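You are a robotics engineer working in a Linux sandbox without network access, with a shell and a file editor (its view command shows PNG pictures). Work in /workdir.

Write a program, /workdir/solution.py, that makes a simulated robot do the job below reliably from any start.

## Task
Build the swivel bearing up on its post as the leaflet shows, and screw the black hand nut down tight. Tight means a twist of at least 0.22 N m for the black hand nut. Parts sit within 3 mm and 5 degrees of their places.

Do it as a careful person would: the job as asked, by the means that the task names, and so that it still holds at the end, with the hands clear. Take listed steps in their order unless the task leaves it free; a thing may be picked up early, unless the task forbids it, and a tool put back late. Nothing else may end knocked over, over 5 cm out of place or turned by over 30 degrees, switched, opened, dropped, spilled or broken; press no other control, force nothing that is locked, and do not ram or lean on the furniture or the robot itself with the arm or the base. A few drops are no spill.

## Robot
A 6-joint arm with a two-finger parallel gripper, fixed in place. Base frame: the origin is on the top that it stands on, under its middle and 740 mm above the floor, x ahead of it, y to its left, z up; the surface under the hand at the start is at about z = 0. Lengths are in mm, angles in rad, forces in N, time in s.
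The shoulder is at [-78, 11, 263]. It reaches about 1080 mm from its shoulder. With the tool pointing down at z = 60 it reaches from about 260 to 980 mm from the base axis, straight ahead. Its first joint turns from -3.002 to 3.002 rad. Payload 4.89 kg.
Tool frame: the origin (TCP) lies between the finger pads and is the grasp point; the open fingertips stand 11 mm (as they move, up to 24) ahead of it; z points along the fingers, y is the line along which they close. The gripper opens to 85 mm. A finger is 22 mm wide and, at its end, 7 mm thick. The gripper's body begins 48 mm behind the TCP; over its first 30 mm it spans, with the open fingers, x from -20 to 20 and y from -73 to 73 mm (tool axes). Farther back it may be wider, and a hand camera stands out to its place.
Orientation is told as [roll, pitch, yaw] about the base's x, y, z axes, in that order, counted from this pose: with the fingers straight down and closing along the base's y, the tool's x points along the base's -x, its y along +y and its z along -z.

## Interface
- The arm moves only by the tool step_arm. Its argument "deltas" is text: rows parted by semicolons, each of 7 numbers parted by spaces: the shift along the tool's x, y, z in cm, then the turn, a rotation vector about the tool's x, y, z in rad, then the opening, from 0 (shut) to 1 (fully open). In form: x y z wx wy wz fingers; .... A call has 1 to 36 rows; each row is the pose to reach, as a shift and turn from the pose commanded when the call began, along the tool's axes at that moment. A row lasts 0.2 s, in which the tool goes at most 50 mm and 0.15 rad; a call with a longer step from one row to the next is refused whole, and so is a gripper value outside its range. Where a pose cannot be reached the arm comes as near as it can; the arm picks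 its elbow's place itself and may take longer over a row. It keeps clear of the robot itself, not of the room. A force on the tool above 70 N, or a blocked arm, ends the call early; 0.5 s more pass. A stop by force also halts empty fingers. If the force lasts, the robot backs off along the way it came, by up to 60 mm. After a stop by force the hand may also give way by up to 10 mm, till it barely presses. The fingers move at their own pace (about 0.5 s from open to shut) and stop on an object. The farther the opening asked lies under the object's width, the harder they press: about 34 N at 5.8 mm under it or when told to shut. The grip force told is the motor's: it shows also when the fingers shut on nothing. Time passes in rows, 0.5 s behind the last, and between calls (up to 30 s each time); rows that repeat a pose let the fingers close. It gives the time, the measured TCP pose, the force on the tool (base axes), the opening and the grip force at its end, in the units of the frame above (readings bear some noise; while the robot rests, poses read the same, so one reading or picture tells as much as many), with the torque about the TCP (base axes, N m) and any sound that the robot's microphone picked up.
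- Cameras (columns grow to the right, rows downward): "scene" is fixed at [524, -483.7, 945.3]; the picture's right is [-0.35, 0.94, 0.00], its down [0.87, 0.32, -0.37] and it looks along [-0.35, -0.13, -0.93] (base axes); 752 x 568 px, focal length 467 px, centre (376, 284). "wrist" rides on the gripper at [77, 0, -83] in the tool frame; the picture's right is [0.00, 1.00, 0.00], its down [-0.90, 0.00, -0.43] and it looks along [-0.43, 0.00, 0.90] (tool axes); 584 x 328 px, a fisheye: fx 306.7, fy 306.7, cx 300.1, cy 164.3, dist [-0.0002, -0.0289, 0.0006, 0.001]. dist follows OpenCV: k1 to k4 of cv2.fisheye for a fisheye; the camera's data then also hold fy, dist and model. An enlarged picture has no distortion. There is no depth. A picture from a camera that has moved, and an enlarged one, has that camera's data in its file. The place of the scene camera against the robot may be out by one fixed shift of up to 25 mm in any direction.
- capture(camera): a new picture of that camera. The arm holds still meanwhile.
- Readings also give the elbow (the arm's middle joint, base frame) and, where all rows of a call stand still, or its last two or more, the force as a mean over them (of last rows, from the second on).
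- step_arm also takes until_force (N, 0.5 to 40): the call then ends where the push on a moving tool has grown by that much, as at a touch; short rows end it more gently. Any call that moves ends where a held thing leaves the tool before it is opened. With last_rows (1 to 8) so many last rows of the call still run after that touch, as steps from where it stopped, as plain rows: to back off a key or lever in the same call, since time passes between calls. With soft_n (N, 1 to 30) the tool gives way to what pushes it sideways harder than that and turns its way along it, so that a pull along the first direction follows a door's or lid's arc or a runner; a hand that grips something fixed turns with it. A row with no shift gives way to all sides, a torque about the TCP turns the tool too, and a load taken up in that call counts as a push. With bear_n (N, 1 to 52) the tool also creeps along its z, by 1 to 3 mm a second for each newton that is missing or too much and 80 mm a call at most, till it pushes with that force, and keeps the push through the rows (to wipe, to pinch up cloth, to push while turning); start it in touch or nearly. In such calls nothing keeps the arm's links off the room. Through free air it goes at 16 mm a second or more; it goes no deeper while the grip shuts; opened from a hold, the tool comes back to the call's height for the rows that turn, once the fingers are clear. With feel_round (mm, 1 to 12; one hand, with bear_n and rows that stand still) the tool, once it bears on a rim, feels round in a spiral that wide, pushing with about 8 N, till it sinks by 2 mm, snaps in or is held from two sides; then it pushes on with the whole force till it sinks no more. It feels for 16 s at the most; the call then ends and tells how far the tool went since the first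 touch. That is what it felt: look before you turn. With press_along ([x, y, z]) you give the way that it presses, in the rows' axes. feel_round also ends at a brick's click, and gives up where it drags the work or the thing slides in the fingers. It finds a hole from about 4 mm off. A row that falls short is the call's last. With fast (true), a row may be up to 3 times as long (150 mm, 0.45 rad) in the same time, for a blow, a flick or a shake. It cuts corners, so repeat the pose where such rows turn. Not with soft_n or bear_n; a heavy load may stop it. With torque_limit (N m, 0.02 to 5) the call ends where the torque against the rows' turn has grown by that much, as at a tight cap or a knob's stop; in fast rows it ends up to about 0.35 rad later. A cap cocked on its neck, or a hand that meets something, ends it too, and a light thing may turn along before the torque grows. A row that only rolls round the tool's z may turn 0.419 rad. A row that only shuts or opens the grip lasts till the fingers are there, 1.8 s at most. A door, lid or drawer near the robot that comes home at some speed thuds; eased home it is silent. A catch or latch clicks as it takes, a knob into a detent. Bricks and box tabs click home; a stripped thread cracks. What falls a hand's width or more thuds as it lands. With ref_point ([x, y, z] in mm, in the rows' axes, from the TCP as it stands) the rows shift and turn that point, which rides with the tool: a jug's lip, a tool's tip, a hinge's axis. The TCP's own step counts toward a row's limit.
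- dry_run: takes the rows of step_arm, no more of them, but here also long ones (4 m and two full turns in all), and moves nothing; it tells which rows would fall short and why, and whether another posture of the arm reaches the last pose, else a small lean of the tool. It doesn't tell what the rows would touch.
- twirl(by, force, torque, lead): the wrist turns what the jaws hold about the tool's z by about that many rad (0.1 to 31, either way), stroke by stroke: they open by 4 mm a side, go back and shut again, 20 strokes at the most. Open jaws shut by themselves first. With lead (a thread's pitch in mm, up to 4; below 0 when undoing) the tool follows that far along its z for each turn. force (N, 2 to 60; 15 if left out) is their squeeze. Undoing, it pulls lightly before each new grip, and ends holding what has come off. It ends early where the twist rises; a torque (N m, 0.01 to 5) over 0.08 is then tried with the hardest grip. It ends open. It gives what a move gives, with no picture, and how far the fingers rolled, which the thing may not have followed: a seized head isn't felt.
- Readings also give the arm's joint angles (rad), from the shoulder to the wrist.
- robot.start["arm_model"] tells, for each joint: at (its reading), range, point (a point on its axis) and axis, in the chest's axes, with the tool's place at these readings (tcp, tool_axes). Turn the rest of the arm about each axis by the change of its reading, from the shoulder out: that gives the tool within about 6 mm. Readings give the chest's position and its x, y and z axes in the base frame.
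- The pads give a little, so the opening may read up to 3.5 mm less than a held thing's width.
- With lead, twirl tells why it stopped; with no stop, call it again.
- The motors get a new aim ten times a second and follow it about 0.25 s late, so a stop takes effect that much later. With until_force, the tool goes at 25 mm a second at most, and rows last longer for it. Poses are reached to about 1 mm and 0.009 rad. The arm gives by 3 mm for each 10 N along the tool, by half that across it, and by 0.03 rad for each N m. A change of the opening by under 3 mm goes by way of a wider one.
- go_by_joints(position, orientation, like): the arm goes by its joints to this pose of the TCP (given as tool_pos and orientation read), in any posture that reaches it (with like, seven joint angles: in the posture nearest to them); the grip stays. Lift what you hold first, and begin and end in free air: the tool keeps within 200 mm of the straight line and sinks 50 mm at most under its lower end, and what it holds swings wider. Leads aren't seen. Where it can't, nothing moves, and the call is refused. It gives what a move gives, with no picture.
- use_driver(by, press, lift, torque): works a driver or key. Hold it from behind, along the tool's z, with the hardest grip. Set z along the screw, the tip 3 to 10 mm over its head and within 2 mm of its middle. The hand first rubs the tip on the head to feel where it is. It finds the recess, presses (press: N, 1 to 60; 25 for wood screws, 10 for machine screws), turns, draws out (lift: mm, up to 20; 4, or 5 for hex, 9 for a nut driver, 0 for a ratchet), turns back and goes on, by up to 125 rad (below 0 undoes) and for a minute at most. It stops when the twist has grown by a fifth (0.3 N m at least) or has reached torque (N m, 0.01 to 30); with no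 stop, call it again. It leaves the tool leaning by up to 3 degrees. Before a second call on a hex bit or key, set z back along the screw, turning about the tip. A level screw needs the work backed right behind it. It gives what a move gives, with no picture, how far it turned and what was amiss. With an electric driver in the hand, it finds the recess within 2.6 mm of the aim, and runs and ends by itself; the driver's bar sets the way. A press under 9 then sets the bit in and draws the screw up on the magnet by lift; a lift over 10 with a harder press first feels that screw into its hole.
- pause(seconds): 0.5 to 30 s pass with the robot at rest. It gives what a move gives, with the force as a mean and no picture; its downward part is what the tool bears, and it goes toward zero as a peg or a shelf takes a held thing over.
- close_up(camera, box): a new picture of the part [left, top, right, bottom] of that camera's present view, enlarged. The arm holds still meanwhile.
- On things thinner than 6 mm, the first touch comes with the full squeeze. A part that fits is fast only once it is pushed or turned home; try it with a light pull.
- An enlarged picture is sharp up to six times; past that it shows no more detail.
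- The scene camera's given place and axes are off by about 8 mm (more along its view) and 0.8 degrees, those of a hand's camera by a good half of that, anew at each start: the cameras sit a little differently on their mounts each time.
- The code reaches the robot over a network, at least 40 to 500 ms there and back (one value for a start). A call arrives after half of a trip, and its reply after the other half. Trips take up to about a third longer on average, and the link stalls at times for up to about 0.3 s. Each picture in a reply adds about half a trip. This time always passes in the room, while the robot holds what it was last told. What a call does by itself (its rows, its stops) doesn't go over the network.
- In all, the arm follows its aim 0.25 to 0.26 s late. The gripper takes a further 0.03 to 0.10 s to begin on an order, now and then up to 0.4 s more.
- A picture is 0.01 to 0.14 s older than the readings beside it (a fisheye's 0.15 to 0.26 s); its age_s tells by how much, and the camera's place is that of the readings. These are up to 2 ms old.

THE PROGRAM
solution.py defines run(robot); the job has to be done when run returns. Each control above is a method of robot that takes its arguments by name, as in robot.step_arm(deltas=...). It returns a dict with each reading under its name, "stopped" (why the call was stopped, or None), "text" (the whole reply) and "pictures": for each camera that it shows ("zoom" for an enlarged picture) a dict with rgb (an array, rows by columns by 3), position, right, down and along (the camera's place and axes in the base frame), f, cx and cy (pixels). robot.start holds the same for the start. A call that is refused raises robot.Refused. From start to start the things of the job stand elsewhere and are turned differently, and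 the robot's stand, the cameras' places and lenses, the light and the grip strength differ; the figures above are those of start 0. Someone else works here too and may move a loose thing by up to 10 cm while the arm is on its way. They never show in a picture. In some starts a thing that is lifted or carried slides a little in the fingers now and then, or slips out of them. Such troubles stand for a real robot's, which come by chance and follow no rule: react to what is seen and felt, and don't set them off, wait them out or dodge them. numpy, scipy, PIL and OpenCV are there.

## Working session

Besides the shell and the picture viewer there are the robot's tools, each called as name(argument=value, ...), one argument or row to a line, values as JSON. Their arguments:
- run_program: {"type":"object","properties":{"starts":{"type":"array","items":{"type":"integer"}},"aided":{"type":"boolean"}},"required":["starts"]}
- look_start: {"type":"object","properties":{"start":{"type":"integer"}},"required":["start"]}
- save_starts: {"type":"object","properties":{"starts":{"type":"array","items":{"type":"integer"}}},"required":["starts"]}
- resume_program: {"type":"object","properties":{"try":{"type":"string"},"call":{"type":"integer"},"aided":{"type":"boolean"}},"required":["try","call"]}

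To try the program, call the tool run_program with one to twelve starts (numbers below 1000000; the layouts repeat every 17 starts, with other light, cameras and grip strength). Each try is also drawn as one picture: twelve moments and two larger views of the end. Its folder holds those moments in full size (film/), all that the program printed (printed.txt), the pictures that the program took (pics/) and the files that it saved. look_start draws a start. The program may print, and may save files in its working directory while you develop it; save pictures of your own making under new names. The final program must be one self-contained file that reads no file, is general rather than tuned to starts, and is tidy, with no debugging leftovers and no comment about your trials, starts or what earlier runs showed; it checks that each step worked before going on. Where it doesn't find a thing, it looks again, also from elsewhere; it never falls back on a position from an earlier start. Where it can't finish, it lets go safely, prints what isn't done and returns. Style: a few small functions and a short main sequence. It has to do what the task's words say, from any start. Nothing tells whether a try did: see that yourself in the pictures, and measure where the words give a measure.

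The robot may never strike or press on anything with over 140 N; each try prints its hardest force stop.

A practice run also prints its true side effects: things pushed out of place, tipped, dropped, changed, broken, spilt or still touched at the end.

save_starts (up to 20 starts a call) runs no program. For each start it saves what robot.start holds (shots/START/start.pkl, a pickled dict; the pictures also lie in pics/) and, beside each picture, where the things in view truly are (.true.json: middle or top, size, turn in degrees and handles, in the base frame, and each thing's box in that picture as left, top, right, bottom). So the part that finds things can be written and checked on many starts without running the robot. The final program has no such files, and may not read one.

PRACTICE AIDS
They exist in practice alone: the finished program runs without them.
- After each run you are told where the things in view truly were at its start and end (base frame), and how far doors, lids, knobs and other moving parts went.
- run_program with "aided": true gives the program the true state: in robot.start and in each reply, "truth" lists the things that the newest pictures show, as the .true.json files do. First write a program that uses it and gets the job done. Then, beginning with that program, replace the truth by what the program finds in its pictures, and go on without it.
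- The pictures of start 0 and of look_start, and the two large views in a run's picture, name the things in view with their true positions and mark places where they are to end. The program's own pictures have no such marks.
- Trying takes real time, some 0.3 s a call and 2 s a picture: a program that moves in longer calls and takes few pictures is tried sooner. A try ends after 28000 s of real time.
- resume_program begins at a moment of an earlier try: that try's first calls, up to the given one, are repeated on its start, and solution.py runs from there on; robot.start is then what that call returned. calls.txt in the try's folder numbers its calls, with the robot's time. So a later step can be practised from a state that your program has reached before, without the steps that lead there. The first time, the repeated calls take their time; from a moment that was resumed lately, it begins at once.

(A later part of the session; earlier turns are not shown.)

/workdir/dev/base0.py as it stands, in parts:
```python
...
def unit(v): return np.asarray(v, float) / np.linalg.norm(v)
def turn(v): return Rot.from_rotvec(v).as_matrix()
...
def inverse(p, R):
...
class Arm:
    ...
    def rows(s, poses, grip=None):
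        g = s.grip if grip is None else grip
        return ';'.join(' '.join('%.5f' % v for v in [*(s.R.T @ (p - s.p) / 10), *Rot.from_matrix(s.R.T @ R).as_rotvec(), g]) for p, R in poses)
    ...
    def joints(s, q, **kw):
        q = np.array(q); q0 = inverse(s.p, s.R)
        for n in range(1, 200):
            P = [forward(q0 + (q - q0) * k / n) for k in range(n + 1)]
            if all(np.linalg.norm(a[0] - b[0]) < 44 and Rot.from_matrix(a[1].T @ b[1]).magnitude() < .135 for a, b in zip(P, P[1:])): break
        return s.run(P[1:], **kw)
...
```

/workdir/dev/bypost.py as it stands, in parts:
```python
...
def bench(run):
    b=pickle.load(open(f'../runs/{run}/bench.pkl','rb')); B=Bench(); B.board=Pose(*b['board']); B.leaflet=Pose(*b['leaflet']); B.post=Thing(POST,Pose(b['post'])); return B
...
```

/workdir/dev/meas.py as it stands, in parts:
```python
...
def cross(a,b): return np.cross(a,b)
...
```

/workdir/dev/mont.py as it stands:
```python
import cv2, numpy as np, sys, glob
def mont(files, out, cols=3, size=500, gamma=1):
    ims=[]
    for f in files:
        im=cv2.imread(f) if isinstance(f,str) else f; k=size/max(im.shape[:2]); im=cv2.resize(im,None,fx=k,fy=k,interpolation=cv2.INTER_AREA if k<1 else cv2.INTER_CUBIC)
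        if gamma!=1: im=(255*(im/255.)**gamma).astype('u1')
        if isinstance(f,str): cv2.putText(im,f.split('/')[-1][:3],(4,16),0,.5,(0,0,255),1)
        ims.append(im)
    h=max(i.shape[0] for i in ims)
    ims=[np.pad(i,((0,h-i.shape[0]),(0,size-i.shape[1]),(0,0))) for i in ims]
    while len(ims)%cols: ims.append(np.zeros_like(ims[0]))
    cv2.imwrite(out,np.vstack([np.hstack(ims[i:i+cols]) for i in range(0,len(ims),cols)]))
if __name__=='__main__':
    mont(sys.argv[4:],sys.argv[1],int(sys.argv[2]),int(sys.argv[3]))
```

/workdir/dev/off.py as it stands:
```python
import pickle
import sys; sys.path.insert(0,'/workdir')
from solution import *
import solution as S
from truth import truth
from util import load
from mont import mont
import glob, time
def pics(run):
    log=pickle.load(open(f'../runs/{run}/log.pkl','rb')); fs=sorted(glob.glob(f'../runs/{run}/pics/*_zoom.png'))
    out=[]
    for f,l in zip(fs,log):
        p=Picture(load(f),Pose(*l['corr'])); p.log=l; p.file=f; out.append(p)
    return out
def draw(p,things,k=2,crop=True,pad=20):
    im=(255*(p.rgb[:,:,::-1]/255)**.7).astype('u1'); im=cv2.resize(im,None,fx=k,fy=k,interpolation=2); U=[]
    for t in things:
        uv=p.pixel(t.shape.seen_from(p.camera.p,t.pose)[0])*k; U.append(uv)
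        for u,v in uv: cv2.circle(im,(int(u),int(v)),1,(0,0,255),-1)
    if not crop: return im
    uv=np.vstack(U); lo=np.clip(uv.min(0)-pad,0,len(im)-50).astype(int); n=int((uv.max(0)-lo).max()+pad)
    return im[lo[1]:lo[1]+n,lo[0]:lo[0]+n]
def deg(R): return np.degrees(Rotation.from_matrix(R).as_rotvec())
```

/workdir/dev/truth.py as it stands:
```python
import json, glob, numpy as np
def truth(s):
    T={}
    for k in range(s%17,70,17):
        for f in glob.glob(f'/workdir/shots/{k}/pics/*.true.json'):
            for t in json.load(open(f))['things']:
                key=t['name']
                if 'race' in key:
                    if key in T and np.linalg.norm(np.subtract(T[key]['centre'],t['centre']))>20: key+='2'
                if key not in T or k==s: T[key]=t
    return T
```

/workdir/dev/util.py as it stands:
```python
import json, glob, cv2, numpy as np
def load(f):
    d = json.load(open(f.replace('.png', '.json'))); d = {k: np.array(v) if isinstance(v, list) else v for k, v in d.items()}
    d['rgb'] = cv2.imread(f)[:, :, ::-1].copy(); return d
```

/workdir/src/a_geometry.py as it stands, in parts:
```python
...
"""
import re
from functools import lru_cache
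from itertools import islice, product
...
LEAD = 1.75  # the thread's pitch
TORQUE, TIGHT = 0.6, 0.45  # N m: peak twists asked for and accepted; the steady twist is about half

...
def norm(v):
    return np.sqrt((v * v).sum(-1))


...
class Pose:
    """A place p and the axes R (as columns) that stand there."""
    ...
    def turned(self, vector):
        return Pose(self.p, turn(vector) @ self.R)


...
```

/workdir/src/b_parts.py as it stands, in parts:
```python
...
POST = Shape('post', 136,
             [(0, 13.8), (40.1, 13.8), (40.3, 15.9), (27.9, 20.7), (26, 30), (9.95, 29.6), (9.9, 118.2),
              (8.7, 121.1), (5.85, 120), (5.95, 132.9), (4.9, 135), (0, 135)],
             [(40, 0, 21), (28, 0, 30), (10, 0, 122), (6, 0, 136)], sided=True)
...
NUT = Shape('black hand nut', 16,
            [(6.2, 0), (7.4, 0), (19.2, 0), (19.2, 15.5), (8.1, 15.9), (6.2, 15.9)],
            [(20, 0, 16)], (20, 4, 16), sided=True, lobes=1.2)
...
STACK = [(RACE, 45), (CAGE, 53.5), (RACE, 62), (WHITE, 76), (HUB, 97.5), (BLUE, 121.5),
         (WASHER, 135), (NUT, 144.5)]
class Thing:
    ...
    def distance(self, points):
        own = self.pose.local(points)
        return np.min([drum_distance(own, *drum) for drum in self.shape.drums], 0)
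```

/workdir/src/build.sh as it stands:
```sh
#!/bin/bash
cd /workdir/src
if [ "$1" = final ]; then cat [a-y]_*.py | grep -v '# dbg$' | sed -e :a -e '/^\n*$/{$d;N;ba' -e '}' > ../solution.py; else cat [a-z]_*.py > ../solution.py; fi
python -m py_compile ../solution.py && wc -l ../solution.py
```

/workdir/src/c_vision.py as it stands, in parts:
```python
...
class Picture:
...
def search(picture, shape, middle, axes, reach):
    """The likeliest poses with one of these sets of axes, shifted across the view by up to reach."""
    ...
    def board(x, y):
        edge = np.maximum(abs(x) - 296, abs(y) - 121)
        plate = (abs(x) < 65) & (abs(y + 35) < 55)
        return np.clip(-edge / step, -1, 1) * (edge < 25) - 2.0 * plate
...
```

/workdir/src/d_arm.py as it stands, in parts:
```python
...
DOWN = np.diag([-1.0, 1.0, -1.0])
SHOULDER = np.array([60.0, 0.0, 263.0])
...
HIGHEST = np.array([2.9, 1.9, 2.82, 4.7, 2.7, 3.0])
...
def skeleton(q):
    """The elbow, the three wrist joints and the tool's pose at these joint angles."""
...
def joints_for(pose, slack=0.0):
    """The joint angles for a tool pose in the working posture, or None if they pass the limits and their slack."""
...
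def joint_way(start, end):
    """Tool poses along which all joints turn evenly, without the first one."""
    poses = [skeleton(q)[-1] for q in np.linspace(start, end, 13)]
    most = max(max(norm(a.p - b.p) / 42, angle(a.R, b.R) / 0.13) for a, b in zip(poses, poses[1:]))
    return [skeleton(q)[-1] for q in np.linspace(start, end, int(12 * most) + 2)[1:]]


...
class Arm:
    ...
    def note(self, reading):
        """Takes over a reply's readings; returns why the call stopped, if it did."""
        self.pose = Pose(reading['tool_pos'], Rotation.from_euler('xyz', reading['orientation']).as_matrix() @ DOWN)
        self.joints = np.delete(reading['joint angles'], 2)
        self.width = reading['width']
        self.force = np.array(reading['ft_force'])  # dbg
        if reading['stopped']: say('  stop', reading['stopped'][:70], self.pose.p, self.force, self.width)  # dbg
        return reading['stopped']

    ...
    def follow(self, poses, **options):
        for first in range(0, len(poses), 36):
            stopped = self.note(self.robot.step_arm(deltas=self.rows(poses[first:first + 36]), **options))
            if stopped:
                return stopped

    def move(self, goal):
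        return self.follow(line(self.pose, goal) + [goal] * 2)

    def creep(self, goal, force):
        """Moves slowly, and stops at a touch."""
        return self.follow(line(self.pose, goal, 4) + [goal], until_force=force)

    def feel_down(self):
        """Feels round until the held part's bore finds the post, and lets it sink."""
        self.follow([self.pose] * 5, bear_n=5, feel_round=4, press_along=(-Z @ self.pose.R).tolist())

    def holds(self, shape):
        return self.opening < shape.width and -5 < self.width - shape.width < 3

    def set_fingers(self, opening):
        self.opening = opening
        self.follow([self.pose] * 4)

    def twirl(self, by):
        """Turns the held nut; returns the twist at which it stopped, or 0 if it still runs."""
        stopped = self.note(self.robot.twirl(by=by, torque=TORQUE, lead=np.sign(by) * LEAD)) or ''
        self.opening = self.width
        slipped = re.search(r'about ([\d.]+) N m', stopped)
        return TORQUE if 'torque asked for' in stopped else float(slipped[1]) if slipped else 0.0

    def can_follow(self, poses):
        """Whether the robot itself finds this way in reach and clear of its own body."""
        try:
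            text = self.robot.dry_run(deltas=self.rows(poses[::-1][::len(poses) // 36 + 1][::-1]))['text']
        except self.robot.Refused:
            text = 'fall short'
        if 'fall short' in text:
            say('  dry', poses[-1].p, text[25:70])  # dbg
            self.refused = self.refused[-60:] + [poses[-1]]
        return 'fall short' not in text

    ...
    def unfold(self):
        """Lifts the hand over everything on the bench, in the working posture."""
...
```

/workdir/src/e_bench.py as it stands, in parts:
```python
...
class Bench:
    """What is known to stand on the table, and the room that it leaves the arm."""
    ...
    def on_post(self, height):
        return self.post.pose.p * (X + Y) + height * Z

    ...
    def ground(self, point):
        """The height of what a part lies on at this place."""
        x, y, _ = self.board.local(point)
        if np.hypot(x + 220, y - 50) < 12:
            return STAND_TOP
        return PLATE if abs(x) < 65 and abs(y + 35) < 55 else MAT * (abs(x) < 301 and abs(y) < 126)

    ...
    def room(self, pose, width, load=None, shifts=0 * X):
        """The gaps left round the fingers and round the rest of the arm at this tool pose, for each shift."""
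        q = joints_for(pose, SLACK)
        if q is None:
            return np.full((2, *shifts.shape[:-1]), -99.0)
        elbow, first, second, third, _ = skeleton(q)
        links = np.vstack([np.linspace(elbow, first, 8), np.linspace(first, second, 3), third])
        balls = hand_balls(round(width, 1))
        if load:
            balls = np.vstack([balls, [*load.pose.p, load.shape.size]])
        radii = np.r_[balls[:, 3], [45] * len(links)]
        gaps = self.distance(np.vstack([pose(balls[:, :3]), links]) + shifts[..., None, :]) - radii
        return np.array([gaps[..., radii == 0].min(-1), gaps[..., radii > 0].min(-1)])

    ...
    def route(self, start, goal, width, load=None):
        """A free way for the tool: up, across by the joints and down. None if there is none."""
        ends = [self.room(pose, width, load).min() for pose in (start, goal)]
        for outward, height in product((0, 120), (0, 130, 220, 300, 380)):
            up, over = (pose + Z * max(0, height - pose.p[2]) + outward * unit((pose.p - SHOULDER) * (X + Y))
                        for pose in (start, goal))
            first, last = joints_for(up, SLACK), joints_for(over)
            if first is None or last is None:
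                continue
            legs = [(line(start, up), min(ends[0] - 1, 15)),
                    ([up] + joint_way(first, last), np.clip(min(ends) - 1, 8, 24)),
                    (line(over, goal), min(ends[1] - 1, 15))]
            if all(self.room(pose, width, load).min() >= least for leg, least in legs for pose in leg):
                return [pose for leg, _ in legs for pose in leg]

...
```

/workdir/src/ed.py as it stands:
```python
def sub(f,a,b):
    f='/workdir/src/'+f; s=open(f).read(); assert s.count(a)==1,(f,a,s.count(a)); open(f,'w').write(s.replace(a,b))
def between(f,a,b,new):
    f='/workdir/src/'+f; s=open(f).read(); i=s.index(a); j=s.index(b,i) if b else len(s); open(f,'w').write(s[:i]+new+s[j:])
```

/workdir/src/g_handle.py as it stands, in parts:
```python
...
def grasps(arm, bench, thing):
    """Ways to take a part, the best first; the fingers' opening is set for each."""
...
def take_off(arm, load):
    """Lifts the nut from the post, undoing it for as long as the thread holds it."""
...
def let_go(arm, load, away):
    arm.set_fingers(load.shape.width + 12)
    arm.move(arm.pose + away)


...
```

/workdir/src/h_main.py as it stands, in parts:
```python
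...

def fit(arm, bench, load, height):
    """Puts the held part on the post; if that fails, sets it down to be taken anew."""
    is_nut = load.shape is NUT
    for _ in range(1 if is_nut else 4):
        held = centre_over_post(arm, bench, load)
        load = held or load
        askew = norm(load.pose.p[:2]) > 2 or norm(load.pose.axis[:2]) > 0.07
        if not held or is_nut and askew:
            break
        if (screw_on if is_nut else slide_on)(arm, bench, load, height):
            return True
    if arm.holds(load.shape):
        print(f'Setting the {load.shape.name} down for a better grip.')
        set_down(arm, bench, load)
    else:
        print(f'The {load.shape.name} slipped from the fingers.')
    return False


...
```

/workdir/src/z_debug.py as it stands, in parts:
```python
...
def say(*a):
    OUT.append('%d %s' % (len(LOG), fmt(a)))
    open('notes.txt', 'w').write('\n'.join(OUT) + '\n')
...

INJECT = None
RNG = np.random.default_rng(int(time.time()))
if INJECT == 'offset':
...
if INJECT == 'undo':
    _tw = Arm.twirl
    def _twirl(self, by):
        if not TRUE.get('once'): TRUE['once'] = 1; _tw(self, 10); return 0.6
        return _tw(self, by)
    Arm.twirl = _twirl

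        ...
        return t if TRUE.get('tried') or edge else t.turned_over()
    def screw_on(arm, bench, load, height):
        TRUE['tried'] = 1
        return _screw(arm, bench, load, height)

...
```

```bash
cd /workdir/dev; nproc; cat > fuzz.py <<'E'
import os; os.environ['OMP_NUM_THREADS']='1'; os.environ['OPENBLAS_NUM_THREADS']='1'
from off import *
from multiprocessing import Pool
class A:
    opening=58.; width=40.; mount=Pose([77,0,-83]); joints=np.array([0,0,1.9,1.9,1.57,0])
    def travel_cost(self,pose): return Arm.travel_cost(self,pose)
    def was_refused(self,p): return False
BEN={}
for f in sorted(glob.glob('../runs/0[2-5]*/bench.pkl')): BEN[int(f.split('start')[1].split('/')[0])%17]=f
def case(seed):
    rng=np.random.default_rng(seed); lay=0 if seed%3==0 else rng.choice(list(BEN))
    b=pickle.load(open(BEN[lay],'rb'))
    B=Bench(); B.board=Pose(*b['board']); B.leaflet=Pose(*b['leaflet']); B.post=Thing(POST,Pose(b['post']))
    k=rng.integers(8); shape=STACK[k][0]; B.built=[Thing(s,Pose(B.on_post(h))) for s,h in STACK[:k]]
    def place(s,edge):
        while 1:
            p=B.board([rng.uniform(200,380) if edge else rng.uniform(-480,380),rng.uniform(-230,170),0]); p[2]=B.ground(p)+s.half
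            if B.distance((p*(X+Y)+45*Z)[None])[0]>s.drums[0][0]+1: return Thing(s,Pose(p))
    for s,_ in STACK[k+1:]: B.loose.append(place(s,0))
    t=place(shape,seed%2); arm=A()
    home=Pose(B.on_post(330),turn(Z*rng.uniform(0,6.3))@DOWN)
    if joints_for(home) is None: return 'skip',
    arm.joints=joints_for(home)
    g=next((g for g in islice(grasps(arm,B,t),80) if B.route(home,g[0],arm.opening)),None)
    if not g: return 'nograsp',seed,lay,shape.name,t.pose.p.round()
    load=Thing(shape,g[1].inverse()@t.pose); lifted=g[1]+(12*Z-60*g[1].axis+rng.normal(0,0.7,3))
    a=B.route(lifted,home,shape.width,load); c=B.route(g[0]+rng.normal(0,1.5,3),home,arm.opening)
    return ('ok',) if a and c else ('DEAD',seed,lay,shape.name,t.pose.p.round(),bool(a),bool(c),B.room(lifted,shape.width,load).round(1))
if __name__=='__main__':
    t0=time.time()
    with Pool(os.cpu_count()) as P: R=P.map(case,range(int(sys.argv[1])),1)
    from collections import Counter
    print(len(BEN),Counter(r[0] for r in R),time.time()-t0)
    for r in [r for r in R if r[0]=='DEAD'][:25]+[r for r in R if r[0]=='nograsp'][:12]: print(*r)
E
timeout 560 python fuzz.py 300
```

```text
2
17 Counter({'ok': 231, 'nograsp': 53, 'skip': 14, 'DEAD': 2}) 354.877459526062
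DEAD 195 0 steel race [-166. -370.    4.] False True [44.6  5.3]
DEAD 234 0 white lower bush [ -51. -604.   10.] False True [36.5 -4.1]
nograsp 3 0 washer [  46. -190.    2.]
nograsp 10 1 black hand nut [ 771. -394.    8.]
nograsp 13 4 washer [223.   4.   2.]
nograsp 26 2 white lower bush [ 799. -118.   10.]
nograsp 49 0 steel race [  69. -170.    4.]
nograsp 50 1 washer [ 111. -160.    2.]
nograsp 51 0 white lower bush [   3. -180.   10.]
nograsp 53 16 steel race [143. -98.   4.]
nograsp 59 1 brown hub [  93. -107.   28.]
nograsp 67 1 white lower bush [ 104. -155.   10.]
nograsp 69 0 steel race [-204. -351.    4.]
nograsp 71 6 steel race [ 103. -192.   15.]
```

```bash
cd /workdir/src && python - <<'E'
from ed import *
sub('e_bench.py', "np.linspace(elbow, first, 8)", "np.linspace(elbow, first, 24)")
between('e_bench.py', "        for outward, height in product(", "            first, last = joints_for", '''        for (outward, aside), height in product([(0, 0), (120, 0), (0, 80), (0, -80)], (0, 130, 220, 300, 380)):
            up, over = (pose + Z * max(0, height - pose.p[2]) + outward * out + aside * np.cross(Z, out)
                        for pose in (start, goal) for out in [unit((pose.p - SHOULDER) * (X + Y))])
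''')
E
sed -n 70,92p e_bench.py; ./build.sh; cd ../dev; sed -i "s/if not g: return 'nograsp',seed,lay,shape.name,t.pose.p.round()/if not g: return 'nograsp',seed,lay,shape.name,t.pose.p.round(),'r',round(norm((t.pose.p-SHOULDER)[:2])),'gap',round(B.distance((t.pose.p*(X+Y)+45*Z)[None])[0]),'leaf',round(B.from_leaflet(t.pose.p)),'nb',round(min([999]+[norm(o.pose.p-t.pose.p) for o in B.loose])),'any',bool(next(grasps(arm,B,t),None))/; s/\[r for r in R if r\[0\]=='nograsp'\]\[:12\]/[r for r in R if r[0]=='nograsp' and r[6]>250]/" fuzz.py; sed -i "s/    t=place(shape,seed%2); arm=A()/    t=place(shape,seed%2); arm=A()\n    if norm((t.pose.p-SHOULDER)[:2])<250: return 'skip',/" fuzz.py; timeout 570 python fuzz.py 300
```

```text
        way = points[:, None] + unit(eye - points)[:, None] * reach[:, None]
        return (self.board is None) | (self.distance(way).min(1) > 0)

    def route(self, start, goal, width, load=None):
        """A free way for the tool: up, across by the joints and down. None if there is none."""
        ends = [self.room(pose, width, load).min() for pose in (start, goal)]
        for (outward, aside), height in product([(0, 0), (120, 0), (0, 80), (0, -80)], (0, 130, 220, 300, 380)):
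            up, over = (pose + Z * max(0, height - pose.p[2]) + outward * out + aside * np.cross(Z, out)
                        for pose in (start, goal) for out in [unit((pose.p - SHOULDER) * (X + Y))])
            first, last = joints_for(up, SLACK), joints_for(over)
            if first is None or last is None:
                continue
            legs = [(line(start, up), min(ends[0] - 1, 15)),
                    ([up] + joint_way(first, last), np.clip(min(ends) - 1, 8, 24)),
                    (line(over, goal), min(ends[1] - 1, 15))]
            if all(self.room(pose, width, load).min() >= least for leg, least in legs for pose in leg):
                return [pose for leg, _ in legs for pose in leg]

    def relist(self, things):
        """Keeps the best sightings: one for a place, and no more of a shape than there are."""
        self.loose = []
        for thing in sorted(things, key=lambda t: -t.score):
            count = sum(t.shape is thing.shape for t in self.built + self.loose)
1455 ../solution.py
17 Counter({'ok': 192, 'skip': 89, 'nograsp': 19}) 451.8771550655365
nograsp 10 1 black hand nut [ 771. -394.    8.] r 813 gap 34 leaf 50 nb 999 any True
nograsp 26 2 white lower bush [ 799. -118.   10.] r 749 gap 26 leaf 186 nb 20 any False
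nograsp 88 12 brass ball cage [ 714. -382.    4.] r 757 gap 35 leaf 38 nb 61 any False
nograsp 99 0 black hand nut [ -70. -310.    8.] r 336 gap 34 leaf 160 nb 999 any False
nograsp 114 0 brass ball cage [-213. -345.    4.] r 440 gap 45 leaf 78 nb 267 any True
nograsp 132 0 washer [-146. -417.   12.] r 465 gap 34 leaf 52 nb 76 any False
nograsp 153 0 blue upper bush [ -83. -225.   12.] r 267 gap 25 leaf 201 nb 115 any True
nograsp 159 0 black hand nut [ -29. -266.    8.] r 280 gap 34 leaf 212 nb 999 any False
nograsp 165 0 brown hub [-261. -393.   28.] r 508 gap 45 leaf 73 nb 77 any True
nograsp 171 0 washer [-121. -434.   12.] r 470 gap 34 leaf 59 nb 135 any False
nograsp 189 0 white lower bush [-163. -445.   10.] r 498 gap 36 leaf 23 nb 313 any False
nograsp 194 4 washer [ 535. -152.   12.] r 499 gap 20 leaf 196 nb 340 any False
nograsp 206 13 washer [ 673. -319.    2.] r 691 gap 34 leaf 44 nb 71 any False
nograsp 225 0 washer [ -69. -393.   12.] r 414 gap 34 leaf 116 nb 375 any False
nograsp 237 0 washer [-187. -369.    2.] r 444 gap 45 leaf 46 nb 790 any True
nograsp 242 16 steel race [ 841. -340.    4.] r 852 gap 34 leaf 138 nb 4 any False
nograsp 273 0 brass ball cage [-202. -401.    4.] r 479 gap 40 leaf 28 nb 82 any True
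nograsp 289 15 washer [ 234. -320.    2.] r 365 gap 34 leaf 154 nb 677 any False
nograsp 291 0 steel race [ -29. -267.    4.] r 281 gap 34 leaf 209 nb 149 any False
```

```bash
cd /workdir; tail -14 runs/052_start2022/calls.txt | tr '\n' ';'; cat > solution.py <<'E'
import numpy as np
def run(robot):
    def go(w, f, n=4, **k):
        r = robot.step_arm(deltas=';'.join(['0 0 0 0 0 %f %f' % (w, f)] * n), **k)
        print('%.2f' % w, 'yaw %.3f' % r['orientation'][2], r['wrist_torque'], r['ft_force'], r['width'], r['grasp_force'], r['stopped'])
        return r
    print(robot.start['stopped'], robot.start['orientation'], robot.start['width'])
    go(0, 0, 6)
    for _ in range(22): r = go(0.03, 0)
    print(r['text'])
    go(0, 0.7)
E
```

```text
232 492.2 s step_arm;233 492.4 s close_up;234 494.1 s step_arm;235 495.4 s step_arm;236 497.0 s step_arm;237 502.6 s step_arm;238 564.1 s twirl;239 625.6 s twirl;240 662.3 s twirl;241 664.0 s step_arm;242 665.5 s step_arm;243 665.9 s dry_run;244 668.8 s step_arm;245 669.0 s close_up;
```

resume_program(
  try="052_start2022",
  call=240,
)

```text
start 2022: the program ran to its end; ended at 701 s after 24 calls; force stops 0; side effects: none; picture: runs/053_start2022/film.png
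truly, at the start (base frame, mm): steel bearing race middle [704.0, -268.0, 15.0], turned -137.0 degrees; brass ball cage middle [432.0, -93.0, 5.0], turned -97.0 degrees; steel bearing race middle [515.0, -370.0, 15.0], turned 83.0 degrees; white lower bush middle [423.0, -407.0, 21.0], turned -1.0 degrees; brown swivel hub middle [820.0, -468.0, 22.0], turned -177.0 degrees; blue upper bush middle [321.0, -361.0, 23.0], turned -111.0 degrees; wide top washer middle [690.0, -345.0, 22.0], turned 0.0 degrees; black hand nut middle [273.0, -295.0, 19.0], turned 106.0 degrees; swivel leaflet middle [458.0, -565.0, 133.0], turned 175.0 degrees; swivel post middle [470.0, -260.0, 79.0], turned -180.0 degrees; swivel job board middle [470.0, -295.0, 13.0], turned -180.0 degrees
truly, at the end (base frame, mm): steel bearing race middle [470.0, -260.0, 62.0], turned -145.0 degrees; brass ball cage middle [470.0, -260.0, 53.0], turned -115.0 degrees; steel bearing race middle [470.0, -260.0, 45.0], turned 95.0 degrees; brown swivel hub middle [470.0, -260.0, 98.0], turned 77.0 degrees; blue upper bush middle [470.0, -260.0, 122.0], turned -85.0 degrees; wide top washer middle [470.0, -260.0, 135.0], turned -8.0 degrees; black hand nut middle [470.0, -260.0, 145.0], turned 124.0 degrees; swivel post middle [470.0, -260.0, 79.0], turned 179.0 degrees; swivel job board middle [470.0, -295.0, 13.0], turned 180.0 degrees; swivel leaflet middle [458.0, -565.0, 133.0], turned 175.0 degrees
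the twist at the wrist rose to the torque asked for [0.005, -0.005, -1.44] 59.8
0.00 yaw -1.440 [-0.06, -0.01, -0.01] [0.0, 1.2, -0.6] 40.1 19.1 None
0.03 yaw -1.459 [0.0, 0.04, 0.26] [-0.3, -0.8, 0.9] 40.1 19.8 None
0.03 yaw -1.494 [-0.01, 0.02, 0.26] [0.1, -1.0, 0.0] 40.1 19.5 None
0.03 yaw -1.523 [0.0, -0.02, 0.18] [-0.5, -0.5, 0.1] 40.1 18.6 None
0.03 yaw -1.555 [-0.02, -0.07, 0.15] [0.1, -0.8, 0.6] 40.1 19.3 None
0.03 yaw -1.585 [-0.05, -0.03, 0.14] [-0.7, -0.3, -0.1] 39.2 19.1 None
0.03 yaw -1.615 [-0.01, 0.09, 0.1] [-0.5, 0.0, 0.0] 39.2 18.6 None
0.03 yaw -1.649 [-0.04, -0.01, 0.08] [-1.7, -1.8, -0.5] 39.3 18.6 None
0.03 yaw -1.677 [0.01, -0.04, 0.01] [-3.2, 0.2, 0.7] 39.3 18.4 None
0.03 yaw -1.705 [0.01, 0.07, 0.0] [-5.2, -0.3, -0.1] 38.9 17.4 None
0.03 yaw -1.731 [-0.04, 0.18, 0.25] [-6.1, -1.3, 0.9] 38.9 18.2 None
0.03 yaw -1.759 [0.06, 0.17, 0.37] [-3.6, -2.0, 1.1] 38.9 18.0 None
0.03 yaw -1.789 [0.02, 0.05, 0.37] [-1.9, 2.6, 0.5] 38.9 18.2 None
0.03 yaw -1.817 [-0.01, 0.1, 0.39] [-0.4, -0.2, 0.1] 39.2 18.6 None
0.03 yaw -1.846 [-0.06, -0.06, 0.28] [-0.8, 0.3, 0.1] 39.2 18.7 None
0.03 yaw -1.878 [-0.05, -0.08, 0.34] [0.0, -0.5, -1.5] 39.5 19.0 None
0.03 yaw -1.910 [0.01, 0.04, 0.3] [-0.8, 0.1, -1.3] 39.5 19.2 None
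0.03 yaw -1.939 [-0.04, -0.05, 0.27] [-0.6, -0.2, -0.6] 39.5 19.2 None
0.03 yaw -1.971 [0.05, 0.06, 0.21] [-1.0, 0.4, -0.7] 40.1 19.5 None
0.03 yaw -2.000 [0.05, 0.09, 0.25] [-3.8, 2.1, -0.1] 40.1 19.5 None
0.03 yaw -2.030 [0.04, 0.11, 0.21] [-4.4, 2.2, 0.7] 40.1 19.6 None
0.03 yaw -2.065 [-0.05, 0.01, 0.17] [-5.1, 0.4, -0.7] 40.1 19.6 None
0.03 yaw -2.096 [-0.02, 0.14, 0.17] [-2.8, -0.9, 0.6] 40.1 18.7 None
t: 698.3
tool_pos: [469.0, -261.7, 165.6]
orientation: [0.007, -0.005, -2.096]
ft_force: [-2.8, -0.9, 0.6]
mean force: [-2.31, -0.84, -0.08]
wrist_torque: [-0.02, 0.14, 0.17]
width: 40.1
grasp_force: 18.7
joint angles: [-0.848, 0.197, 0.0, 2.143, 2.347, 1.573, 1.248]
elbow: [118.2, -56.3, 677.6]
joints allow a turn about the tool's z of: [1.745, -4.189]
chest position: [-0.2, 0.1, 263.0]
chest axes: [[1.0, 0.0, 0.0], [0.0, 1.0, 0.0], [0.0, 0.0, 1.0]]
0.00 yaw -2.096 [0.01, 0.04, -0.03] [-0.5, 0.0, -0.5] 60.2 0.1 None
```

```bash
cd /workdir/src && python - <<'E'
from ed import *
sub('a_geometry.py', "import re\n", "")
sub('a_geometry.py', "TORQUE, TIGHT = 0.6, 0.45  # N m: peak twists asked for and accepted; the steady twist is about half",
    "TORQUE, TIGHT = 0.6, 0.28  # N m: the peak twist to screw with, and the steady twist that the nut must bear")
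between('d_arm.py', "    def twirl(self", "    def can_follow", '''    def twirl(self, by):
        """Turns the nut stroke by stroke; returns why that stopped, or None if it still runs."""
        stopped = self.note(self.robot.twirl(by=by, torque=TORQUE, lead=np.sign(by) * LEAD))
        self.opening = self.width
        return stopped

''')
sub('d_arm.py', "        self.width = reading['width']\n", "        self.width, self.twist = reading['width'], reading['wrist_torque'][2]\n")
between('h_main.py', "def screw_on(", "def fit(", '''def is_tight(arm):
    """Grips the nut and turns on bit by bit, by one lobe at most, until it bears enough twist at rest."""
    if arm.joints[5] > HIGHEST[5] - 0.9:
        arm.move(arm.pose.turned(0.9 * Z))
    arm.set_fingers(NUT.width - 9)
    for _ in range(42):
        arm.follow([arm.pose.turned(-0.02 * Z)] * 4)
        say('  twist', arm.twist, arm.width, arm.force, arm.joints[5])  # dbg
        if arm.twist >= TIGHT and arm.holds(NUT):
            print(f'The nut bears a steady twist of {arm.twist:.2f} N m.')
            return True
    arm.set_fingers(NUT.width + 12)
    return False


def screw_on(arm, bench, load, height):
    """Sets the nut on the thread and turns it until it is tight; takes it off again if that fails."""
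    def over_seat():
        return arm.pose(load.pose.p)[2] - height

    def at(over):
        return arm.pose + (bench.on_post(height + over) - arm.pose(load.pose.p))
    arm.creep(at(5), 4)
    if not arm.holds(NUT):
        return False
    arm.feel_down()
    say('  nut felt', arm.pose(load.pose.p) - bench.on_post(height), arm.force)  # dbg
    if over_seat() > 3:
        for _ in range(5):
            if arm.twirl(20) or over_seat() < -1:
                say('  twirl', over_seat(), arm.force)  # dbg
                arm.move(at(max(over_seat(), 1)))  # with the fingertips clear of the washer
                if is_tight(arm):
                    let_go(arm, load, 60 * Z)
                    return True
    take_off(arm, load)
    return False


''')
s=open('z_debug.py').read()
s=s.replace("""    _tw = Arm.twirl
    def _twirl(self, by):
        if not TRUE.get('once'): TRUE['once'] = 1; _tw(self, 10); return 0.6
        return _tw(self, by)
    Arm.twirl = _twirl""","""    _tw = Arm.twirl
    def _twirl(self, by):
        if not TRUE.get('once'): TRUE['once'] = 1; _tw(self, 10); return 'early'
        return _tw(self, by)
    Arm.twirl = _twirl""").replace("INJECT = None\nRNG","INJECT = 'undo'\nRNG")
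open('z_debug.py','w').write(s)
E
grep -n "re\.\(search\|match\)" *.py; ./build.sh
```

```text
1465 ../solution.py
```

run_program(
  starts=[2022,2023,8],
  aided=true,
)

```text
start 2022: the program ran to its end; ended at 746 s after 298 calls; force stops 0; side effects: none; picture: runs/054_start2022/film.png
truly, at the start (base frame, mm): steel bearing race middle [704.0, -268.0, 15.0], turned -137.0 degrees; brass ball cage middle [432.0, -93.0, 5.0], turned -97.0 degrees; steel bearing race middle [515.0, -370.0, 15.0], turned 83.0 degrees; white lower bush middle [423.0, -407.0, 21.0], turned -1.0 degrees; brown swivel hub middle [820.0, -468.0, 22.0], turned -177.0 degrees; blue upper bush middle [321.0, -361.0, 23.0], turned -111.0 degrees; wide top washer middle [690.0, -345.0, 22.0], turned 0.0 degrees; black hand nut middle [273.0, -295.0, 19.0], turned 106.0 degrees; swivel leaflet middle [458.0, -565.0, 133.0], turned 175.0 degrees; swivel post middle [470.0, -260.0, 79.0], turned -180.0 degrees; swivel job board middle [470.0, -295.0, 13.0], turned -180.0 degrees
truly, at the end (base frame, mm): steel bearing race middle [469.0, -260.0, 62.0], turned -149.0 degrees; brass ball cage middle [469.0, -259.0, 53.0], turned -107.0 degrees; steel bearing race middle [469.0, -259.0, 45.0], turned 103.0 degrees; white lower bush middle [469.0, -260.0, 76.0], turned 14.0 degrees; brown swivel hub middle [469.0, -260.0, 98.0], turned -131.0 degrees; blue upper bush middle [470.0, -260.0, 122.0], turned -87.0 degrees; wide top washer middle [470.0, -260.0, 135.0], turned -16.0 degrees; black hand nut middle [469.0, -259.0, 145.0], turned 123.0 degrees; swivel post middle [469.0, -259.0, 79.0], turned 179.0 degrees; swivel job board middle [470.0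, -295.0, 13.0], turned 180.0 degrees; swivel leaflet middle [458.0, -565.0, 133.0], turned 175.0 degrees
The nut bears a steady twist of 0.31 N m.
The bearing is built and the nut is tight.
cpu 124 calls 298 pics 46 t 745.9

start 2023: the program ran to its end; ended at 769 s after 343 calls; force stops 0; side effects: none; picture: runs/054_start2023/film.png
truly, at the start (base frame, mm): steel bearing race middle [95.0, -598.0, 15.0], turned 144.0 degrees; brass ball cage middle [285.0, -576.0, 16.0], turned 73.0 degrees; steel bearing race middle [389.0, -608.0, 11.0], turned 161.0 degrees; white lower bush middle [-136.0, -436.0, 21.0], turned 5.0 degrees; brown swivel hub middle [186.0, -857.0, 22.0], turned 135.0 degrees; blue upper bush middle [-70.0, -480.0, 23.0], turned -63.0 degrees; wide top washer middle [244.0, -732.0, 22.0], turned -45.0 degrees; black hand nut middle [35.0, -562.0, 19.0], turned 118.0 degrees; swivel leaflet middle [-128.0, -673.0, 133.0], turned 130.0 degrees; swivel post middle [149.0, -516.0, 79.0], turned 135.0 degrees
truly, at the end (base frame, mm): steel bearing race middle [149.0, -516.0, 45.0], turned 158.0 degrees; brass ball cage middle [149.0, -516.0, 53.0], turned 56.0 degrees; steel bearing race middle [149.0, -516.0, 62.0], turned 129.0 degrees; white lower bush middle [149.0, -517.0, 76.0], turned 62.0 degrees; brown swivel hub middle [149.0, -517.0, 98.0], turned 73.0 degrees; blue upper bush middle [149.0, -516.0, 122.0], turned -28.0 degrees; wide top washer middle [149.0, -517.0, 135.0], turned -71.0 degrees; black hand nut middle [149.0, -516.0, 145.0], turned 118.0 degrees; swivel post middle [149.0, -516.0, 79.0], turned 135.0 degrees; swivel job board middle [124.0, -541.0, 13.0], turned 135.0 degrees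; swivel leaflet middle [-128.0, -673.0, 133.0], turned 130.0 degrees
Setting the white lower bush down for a better grip.
The brown hub slipped from the fingers.
The nut bears a steady twist of 0.67 N m.
The bearing is built and the nut is tight.
cpu 154 calls 343 pics 52 t 769.3

start 8: the program ran to its end; ended at 814 s after 292 calls; force stops 0; side effects: none; picture: runs/054_start8/film.png
truly, at the start (base frame, mm): steel bearing race middle [551.0, 23.0, 4.0], turned 120.0 degrees; brass ball cage middle [326.0, -103.0, 16.0], turned -22.0 degrees; steel bearing race middle [755.0, -194.0, 15.0], turned -112.0 degrees; white lower bush middle [489.0, -62.0, 18.0], turned 103.0 degrees; brown swivel hub middle [523.0, -271.0, 39.0], turned -69.0 degrees; blue upper bush middle [402.0, -310.0, 23.0], turned 143.0 degrees; wide top washer middle [690.0, -245.0, 22.0], turned 0.0 degrees; black hand nut middle [278.0, -259.0, 19.0], turned -61.0 degrees; swivel post middle [470.0, -160.0, 79.0], turned 180.0 degrees; swivel job board middle [470.0, -195.0, 13.0], turned 180.0 degrees; swivel leaflet middle [406.0, -483.0, 133.0], turned -180.0 degrees
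truly, at the end (base frame, mm): steel bearing race middle [472.0, -163.0, 62.0], turned 84.0 degrees; brass ball cage middle [472.0, -163.0, 53.0], turned -6.0 degrees; steel bearing race middle [471.0, -162.0, 45.0], turned -117.0 degrees; brown swivel hub middle [472.0, -162.0, 98.0], turned -69.0 degrees; blue upper bush middle [472.0, -163.0, 122.0], turned 166.0 degrees; wide top washer middle [472.0, -163.0, 135.0], turned -5.0 degrees; black hand nut middle [471.0, -163.0, 145.0], turned -47.0 degrees; swivel post middle [471.0, -163.0, 79.0], turned 177.0 degrees; swivel job board middle [470.0, -196.0, 13.0], turned 180.0 degrees; swivel leaflet middle [406.0, -483.0, 133.0], turned -180.0 degrees
The white lower bush was not gripped; looking again.
The nut bears a steady twist of 0.37 N m.
The bearing is built and the nut is tight.
cpu 129 calls 292 pics 45 t 813.2
```

```bash
cd /workdir/runs; for s in 8 2023 2022; do echo == $s; grep "nut felt" -B4 -A200 054_start$s/notes.txt | awk '/twist 0.0|twist -0.0/{n++; if(n%10)next} {print}' | cut -c1-150; done; grep -n "set down" -B8 054_start2023/notes.txt | cut -c1-160
```

```text
== 8
42   grip 38.90 [-0.48 0.52 -0.16] tilt 0.00 pitch 0.01 [0.10 -0.50 0.20]
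43   hand 0.70 [468.3 -163.8 175.2] lean 1 err [-0.7 -1.8 -0.8] true lean 0 vs 1.00 [1.7 -0.1 0.3] 1.3
43   stop stopped in row 5: the force on the tool changed by as much as was aske [470.7 -161.2 171.4] [-0.70 1.00 1.00] 38.90
43   stop stopped in row 5: it sank and bears again, or is held from two sides;  [470.6 -161.1 171.3] [0.50 0.10 0.80] 38.90
43   nut felt [-0.5 0.3 8.4] [0.50 0.10 0.80]
43    rolled 10.00 4 None [0.03 0.04 0.01]
43   twirl 5.64 [1.00 0.20 -0.70]
43   twist -0.01 38.30 [0.0 1.1 3.4] 1.45
43   twist 0.02 38.30 [0.4 0.2 2.4] 1.64
43   twist 0.04 38.80 [-1.4 0.5 2.9] 1.85
43   twist 0.02 38.30 [-1.1 -0.1 2.7] 2.05
43    rolled 16.23 6 None [0.02 -0.02 -0.02]
43    rolled 8.26 7 it turns too hard, or the strokes slip, at about 0.48 N m [-0.02 0.03 0.00]
43   stop it turns too hard, or the strokes slip, at about 0.48 N m [463.8 -151.5 168.2] [-0.10 0.10 0.70] 57.90
43   twirl 5.26 [-0.10 0.10 0.70]
43   twist 0.16 40.10 [6.3 8.5 3.5] 0.15
43   twist 0.24 40.10 [5.4 7.6 1.5] 0.17
43   twist 0.21 40.10 [4.5 9.7 3.2] 0.19
43   twist 0.22 39.70 [7.1 7.3 3.2] 0.21
43   twist 0.18 39.70 [4.0 8.9 3.9] 0.23
43   twist 0.18 39.70 [4.8 5.4 1.5] 0.26
43   twist 0.17 39.70 [6.0 8.7 3.5] 0.27
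43   twist 0.12 39.30 [4.2 5.6 2.7] 0.31
43   twist 0.17 38.70 [3.8 5.7 4.1] 0.35
43   twist 0.25 38.70 [4.1 4.5 2.3] 0.37
43   twist 0.37 38.70 [5.6 4.8 -0.5] 0.39
44   on post 0.72 [0.2 0.1 3.2] 0.27
45   on post 0.74 [-0.2 -0.1 -5.6] 0.74
== 2023
50   grip 38.40 [0.23 -0.02 -0.46] tilt 0.00 pitch 0.00 [0.60 0.10 1.00]
51   hand 0.77 [151.4 -515.6 173.2] lean 0 err [0.42 -0.55 0.17] true lean 0 vs 1.00 [0.37 0.30 0.13] 0.3
51   stop stopped in row 5: the force on the tool changed by as much as was aske [150.2 -516.4 171.0] [0.80 0.60 0.00] 38.40
51   stop stopped in row 5: it sank and bears again, or is held from two sides;  [150.3 -516.4 171.0] [0.40 0.50 -0.30] 38.40
51   nut felt [0.1 0.1 8.6] [0.40 0.50 -0.30]
51    rolled 10.00 4 None [-0.01 -0.03 0.00]
51   twirl 6.57 [0.10 -0.40 0.60]
51   twist 0.02 39.80 [0.3 3.7 1.6] 1.40
51   twist 0.07 39.80 [-0.10 -0.50 1.00] 1.60
51   twist 0.05 39.80 [-0.40 0.70 -0.20] 1.80
51   twist 0.03 39.80 [-0.40 -0.50 -0.10] 2.00
51    rolled 16.23 6 None [0.01 -0.01 0.02]
51    rolled 4.08 4 the twist at the wrist rose to the torque asked for [0.00 0.00 -0.01]
51   stop the twist at the wrist rose to the torque asked for [149.2 -516.2 164.5] [0.20 0.70 0.10] 57.90
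51   twirl 2.09 [0.20 0.70 0.10]
51   twist 0.67 39.10 [-0.90 0.40 0.50] -0.26
52   on post 0.70 [0.21 0.00 -0.19] 0.39
== 2022
44   grip 38.50 [0.31 0.25 0.34] tilt 0.00 pitch 0.01 [1.3 -0.2 0.2]
45   hand 0.73 [471.1 -259.3 174.1] lean 1 err [0.07 0.71 0.07] true lean 1 vs 1.00 [-0.29 -0.17 -0.17] 0.7
45   stop stopped in row 5: the force on the tool changed by as much as was aske [470.2 -259.2 171.5] [0.10 0.20 0.80] 38.50
45   stop stopped in row 5: it sank and bears again, or is held from two sides;  [470.2 -259.2 171.5] [0.60 -0.30 0.20] 38.50
45   nut felt [-0.0 -0.1 8.6] [0.60 -0.30 0.20]
45    rolled 10.00 5 None [-0.02 0.00 0.01]
45   twirl 5.87 [-0.10 0.10 -0.50]
45   twist 0.02 38.30 [3.9 -2.1 -0.1] 1.54
45   twist 0.03 38.80 [2.6 -2.6 0.1] 1.74
45   twist 0.04 38.20 [3.1 -2.9 0.7] 1.94
45   twist 0.00 38.20 [2.3 -2.6 -0.6] 2.15
45    rolled 16.23 6 None [-0.01 0.00 0.03]
45    rolled 10.38 6 it turns too hard, or the strokes slip, at about 0.52 N m [-0.01 0.02 -0.01]
45   stop it turns too hard, or the strokes slip, at about 0.52 N m [469.5 -259.6 164.2] [-0.60 0.40 -0.10] 58.10
45   twirl 1.27 [-0.60 0.40 -0.10]
45   twist 0.16 40.10 [-0.40 -0.10 -0.90] 0.72
45   twist 0.10 39.40 [0.20 0.30 0.50] 0.74
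45   twist 0.16 39.40 [0.70 -0.30 1.00] 0.79
45   twist 0.12 39.40 [0.30 -0.80 -0.60] 0.81
45   twist 0.21 38.90 [-0.9 0.4 1.5] 0.90
45   twist 0.31 38.90 [0.50 -0.70 -1.00] 0.92
46   on post 0.76 [-0.77 0.00 -0.74] 0.36
38-25   dry [145.6 -529.7 138.9] 2, 3, 4, 5, 6, 7, 8 (row 1: the arm would mee
39-25   dry [136.3 -519.7 138.9] 2, 3, 4, 5, 6, 7, 8, 9, 10, 11, 12, 13, 14, 1
40-25   dry [137.5 -523.0 138.9] 2, 3, 4, 5, 6, 7, 8, 9, 10, 11, 12, 13 (row 1
41-25   dry [142.3 -528.2 138.9] 2, 3, 4, 5, 6, 7, 8, 9 (row 1: the arm would 
42-25   dry [139.6 -526.0 138.9] 2, 3, 4, 5, 6, 7, 8, 9, 10, 11 (row 1: the ar
43-25   dry [140.3 -506.7 138.9] 2, 3, 4, 5, 6, 7, 8, 9, 10, 11, 12, 13, 14, 1
44-25   dry [143.3 -504.6 138.9] 2, 3, 4, 5, 6, 7, 8, 9, 10, 11, 12, 13, 14, 1
45-25   dry [146.6 -503.4 138.9] 2, 3, 4, 5, 6, 7, 8, 9, 10, 11, 12, 13, 14, 1
46:25   set down [171.9 -669.5 42.9]
```

```bash
cd /workdir/runs; grep -n "white lower" -A45 054_start2023/notes.txt | cut -c1-160 | head -56; grep -h " dry " 0[2-5]*/notes.txt | sed 's/.*(row [0-9]*: //' | sort | uniq -c | sort -rn | head -5;  for d in 0[2-5]*; do [ -f $d/notes.txt ] && n=$(grep -c " dry " $d/notes.txt) && [ $n -gt 0 ] && echo -n "$d:$n "; done
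```

```text
23:24 white lower bush 0.70 [-134.6 -436.3 21.0] lean 1 err [1.4 -0.3 0.0] true lean 0
24-25   near 0.77 [-134.5 -436.2 21.0] lean 0 err [1.5 -0.2 0.0] true lean 0 vs 0.77 [-0.01 0.00 -0.04] 0.0
25-25   grip 27.50 [0.29 -0.73 -0.13] tilt 0.59 pitch 0.59 [0.80 -1.00 0.50]
26-25   dry [161.7 -510.4 138.9] 2, 3, 4, 5, 6, 7 (row 1: the arm would meet t
27-25   dry [162.9 -513.7 138.9] 2, 3, 4, 5, 6 (row 1: the arm would meet the 
28-25   dry [163.2 -517.2 138.9] 2, 3, 4, 5, 6 (row 1: the arm would meet the 
29-25   dry [159.6 -507.4 138.9] 2, 3, 4, 5, 6, 7 (row 1: the arm would meet t
30-25   dry [162.6 -520.7 138.9] 2, 3, 4, 5, 6 (row 1: the arm would meet the 
31-25   dry [161.1 -524.0 138.9] 2, 3, 4, 5, 6 (row 1: the arm would meet the 
32-25   dry [156.9 -505.2 138.9] 2, 3, 4, 5, 6, 7 (row 1: the arm would meet t
33-25   dry [158.9 -526.7 138.9] 2, 3, 4, 5, 6, 7 (row 1: the arm would meet t
34-25   dry [153.6 -503.7 138.9] 2, 3, 4, 5, 6, 7, 8 (row 1: the arm would mee
35-25   dry [156.0 -528.8 138.9] 2, 3, 4, 5, 6, 7 (row 1: the arm would meet t
36-25   dry [152.6 -530.0 138.9] 2, 3, 4, 5, 6, 7 (row 1: the arm would meet t
37-25   dry [149.1 -530.3 138.9] 2, 3, 4, 5, 6, 7 (row 1: the arm would meet t
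38-25   dry [145.6 -529.7 138.9] 2, 3, 4, 5, 6, 7, 8 (row 1: the arm would mee
39-25   dry [136.3 -519.7 138.9] 2, 3, 4, 5, 6, 7, 8, 9, 10, 11, 12, 13, 14, 1
40-25   dry [137.5 -523.0 138.9] 2, 3, 4, 5, 6, 7, 8, 9, 10, 11, 12, 13 (row 1
41-25   dry [142.3 -528.2 138.9] 2, 3, 4, 5, 6, 7, 8, 9 (row 1: the arm would 
42-25   dry [139.6 -526.0 138.9] 2, 3, 4, 5, 6, 7, 8, 9, 10, 11 (row 1: the ar
43-25   dry [140.3 -506.7 138.9] 2, 3, 4, 5, 6, 7, 8, 9, 10, 11, 12, 13, 14, 1
44-25   dry [143.3 -504.6 138.9] 2, 3, 4, 5, 6, 7, 8, 9, 10, 11, 12, 13, 14, 1
45-25   dry [146.6 -503.4 138.9] 2, 3, 4, 5, 6, 7, 8, 9, 10, 11, 12, 13, 14, 1
46-25   set down [171.9 -669.5 42.9]
47-25   stop stopped in row 17: the force on the tool changed by as much as was ask [172.4 -667.9 42.7] [-0.30 0.40 0.80] 27.50
48:26 white lower bush 0.68 [160.3 -675.8 21.0] lean 0 err [0.34 -0.82 0.00] true lean 0
49-27   near 0.75 [160.2 -675.8 21.0] lean 0 err [0.24 -0.84 0.00] true lean 0 vs 0.75 [0.24 0.07 -0.54] 0.0
50-27   grip 27.40 [-0.14 -0.36 -0.29] tilt 0.00 pitch 0.00 [0.60 0.90 -0.10]
51-28   hand 0.64 [149.8 -516.5 176.9] lean 0 err [1.8 -0.5 -1.1] true lean 0 vs 1.00 [-1.1 0.6 -1.0] 0.2
52-28   slid [0.4 -0.1 10.7] [0.3 -0.1 1.7]
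53-29   on post 0.79 [0.02 -0.04 0.10] 0.18
54-30 brown hub 0.49 [184.9 -856.8 25.7] lean 88 err [-1.1 0.2 3.7] true lean 90
55-31   near 0.55 [187.0 -857.2 22.3] lean 90 err [1.0 -0.2 0.3] true lean 90 vs 0.55 [-0.25 -0.27 -0.24] 0.0
56-31   grip 43.70 [0.50 0.03 0.51] tilt 0.59 pitch 2.16 [-1.1 0.1 3.0]
57-31   SOUND heard: thud
58-31   stop stopped in row 14: the held thing left the tool; the commanded pose is [185.6 -703.8 170.0] [-0.20 0.30 -0.20] 35.80
59-33   not there brown hub [206.3 -738.9 41.3] 0.21
60-35 brown hub 0.64 [205.3 -740.0 39.0] lean 1 err [1.3 0.0 0.0] true lean 0
61-36   near 0.67 [205.2 -739.8 39.0] lean 1 err [1.2 0.2 0.0] true lean 0 vs 0.67 [-0.07 0.22 0.51] 0.0
62-36   grip 43.20 [-0.71 -0.36 0.58] tilt 0.00 pitch 0.01 [0.30 -0.10 -0.40]
63-37   hand 0.68 [149.7 -517.9 193.1] lean 1 err [0.73 0.14 0.14] true lean 1 vs 1.00 [-0.25 -0.56 -0.45] 0.7
64-37   slid [0.0 1.2 1.5] [0.0 1.2 1.5]
65-38   on post 0.66 [-0.2 -0.0 -1.6] 1.84
66-39 blue upper bush 0.68 [-69.1 -480.3 23.0] lean 0 err [0.87 -0.28 0.00] true lean 0
67-40   near 0.77 [-69.0 -480.5 23.0] lean 0 err [1.0 -0.5 0.0] true lean 0 vs 0.77 [0.01 -0.00 -0.23] 0.0
68-40   grip 41.10 [0.89 0.81 0.08] tilt 0.39 pitch 0.40 [0.50 -0.10 0.60]
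69-41   hand 0.80 [150.5 -519.8 176.9] lean 1 err [0.52 -0.84 -0.12] true lean 0 vs 1.00 [-0.31 -0.85 0.34] 0.6
70-41   slid [-0.7 -0.1 6.3] [-0.7 -0.1 1.3]
71-42   on post 0.83 [-0.12 0.20 0.02] 0.25
72-45 washer 0.70 [246.5 -732.3 21.5] lean 1 err [1.5 -0.3 -0.5] true lean 0
73-46   near 0.76 [246.4 -732.2 21.5] lean 1 err [1.4 -0.2 -0.5] true lean 0 vs 0.76 [-0.5 -0.3 -1.2] 0.0
74-46   grip 37.60 [-0.08 0.21 -0.76] tilt 0.00 pitch 0.01 [-1.2 2.6 0.3]
75-47   hand 0.71 [146.7 -519.3 166.9] lean 1 err [0.66 -0.33 -0.13] true lean 1 vs 1.00 [1.1 1.1 0.9] 0.5
76-47   slid [0.1 -0.3 3.2] [0.08 -0.36 -0.75]
77-48   on post 0.78 [0.29 -0.50 -0.05] 0.97
78-49 black hand nut 0.81 [36.0 -562.4 19.0] lean 0 err [1.0 -0.4 0.0] true lean 0
     44 the arm would meet the robot's body;
      9 the arm would meet t
      5 the arm would meet the robot's b
      4 the arm would meet the robot'
      4 the arm would meet the 
024_start34:2 024_start39:23 024_start41:1 027_start47:7 027_start48:3 027_start50:1 028_start55:1 028_start56:1 038_start1025:2 039_start1025:12 043_start13:9 044_start13:15 048_start5:17 054_start2023:20 
```

```bash
cd /workdir/src && python - <<'E'
s=open('z_debug.py').read().replace("INJECT = 'undo'\nRNG","INJECT = 'pole'\nRNG")
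s+='''

if INJECT == 'pole':
    import re
    def run(robot):
        arm = Arm(robot); arm.unfold()
        for q2, q3 in [(0.9, 1.2), (0.7, 1.7), (0.48, 2.06), (0.3, 2.1), (0.3, 1.5), (0.1, 2.2), (-0.2, 2.2), (-0.4, 1.9)]:
            a = np.array([-1.2, q2, q3, q2 + q3, 1.57, 0]); first = joint_way(arm.joints, a); first = first[::-1][::len(first) // 5 + 1][::-1]
            Q = [a + np.r_[-0.4 - 0.02 * k, 0, 0, 0, 0, 0] for k in range(30)]
            text = robot.dry_run(deltas=arm.rows(first + [skeleton(q)[-1] for q in Q]))['text']
            m = re.search(r'\\(row (\\d+)', text)
            if not m: print(q2, q3, text[:80]); continue
            q = Q[max(int(m[1]) - 1 - len(first), 0)]
            e, f, s, t, _ = skeleton(q); P = np.vstack([np.linspace(e, f, 24), np.linspace(f, s, 3), t, np.linspace(SHOULDER, e, 24)])
            g = norm((P - (-80, -170, 0))[:, :2]) - 75
            print(q2, q3, int(m[1]) - len(first), 'swing %.2f gap %.1f at %d, upper arm %.1f' % (q[0], g[:28].min(), g[:28].argmin(), g[28:].min()))
'''
open('z_debug.py','w').write(s)
E
./build.sh
```

```text
1481 ../solution.py
```

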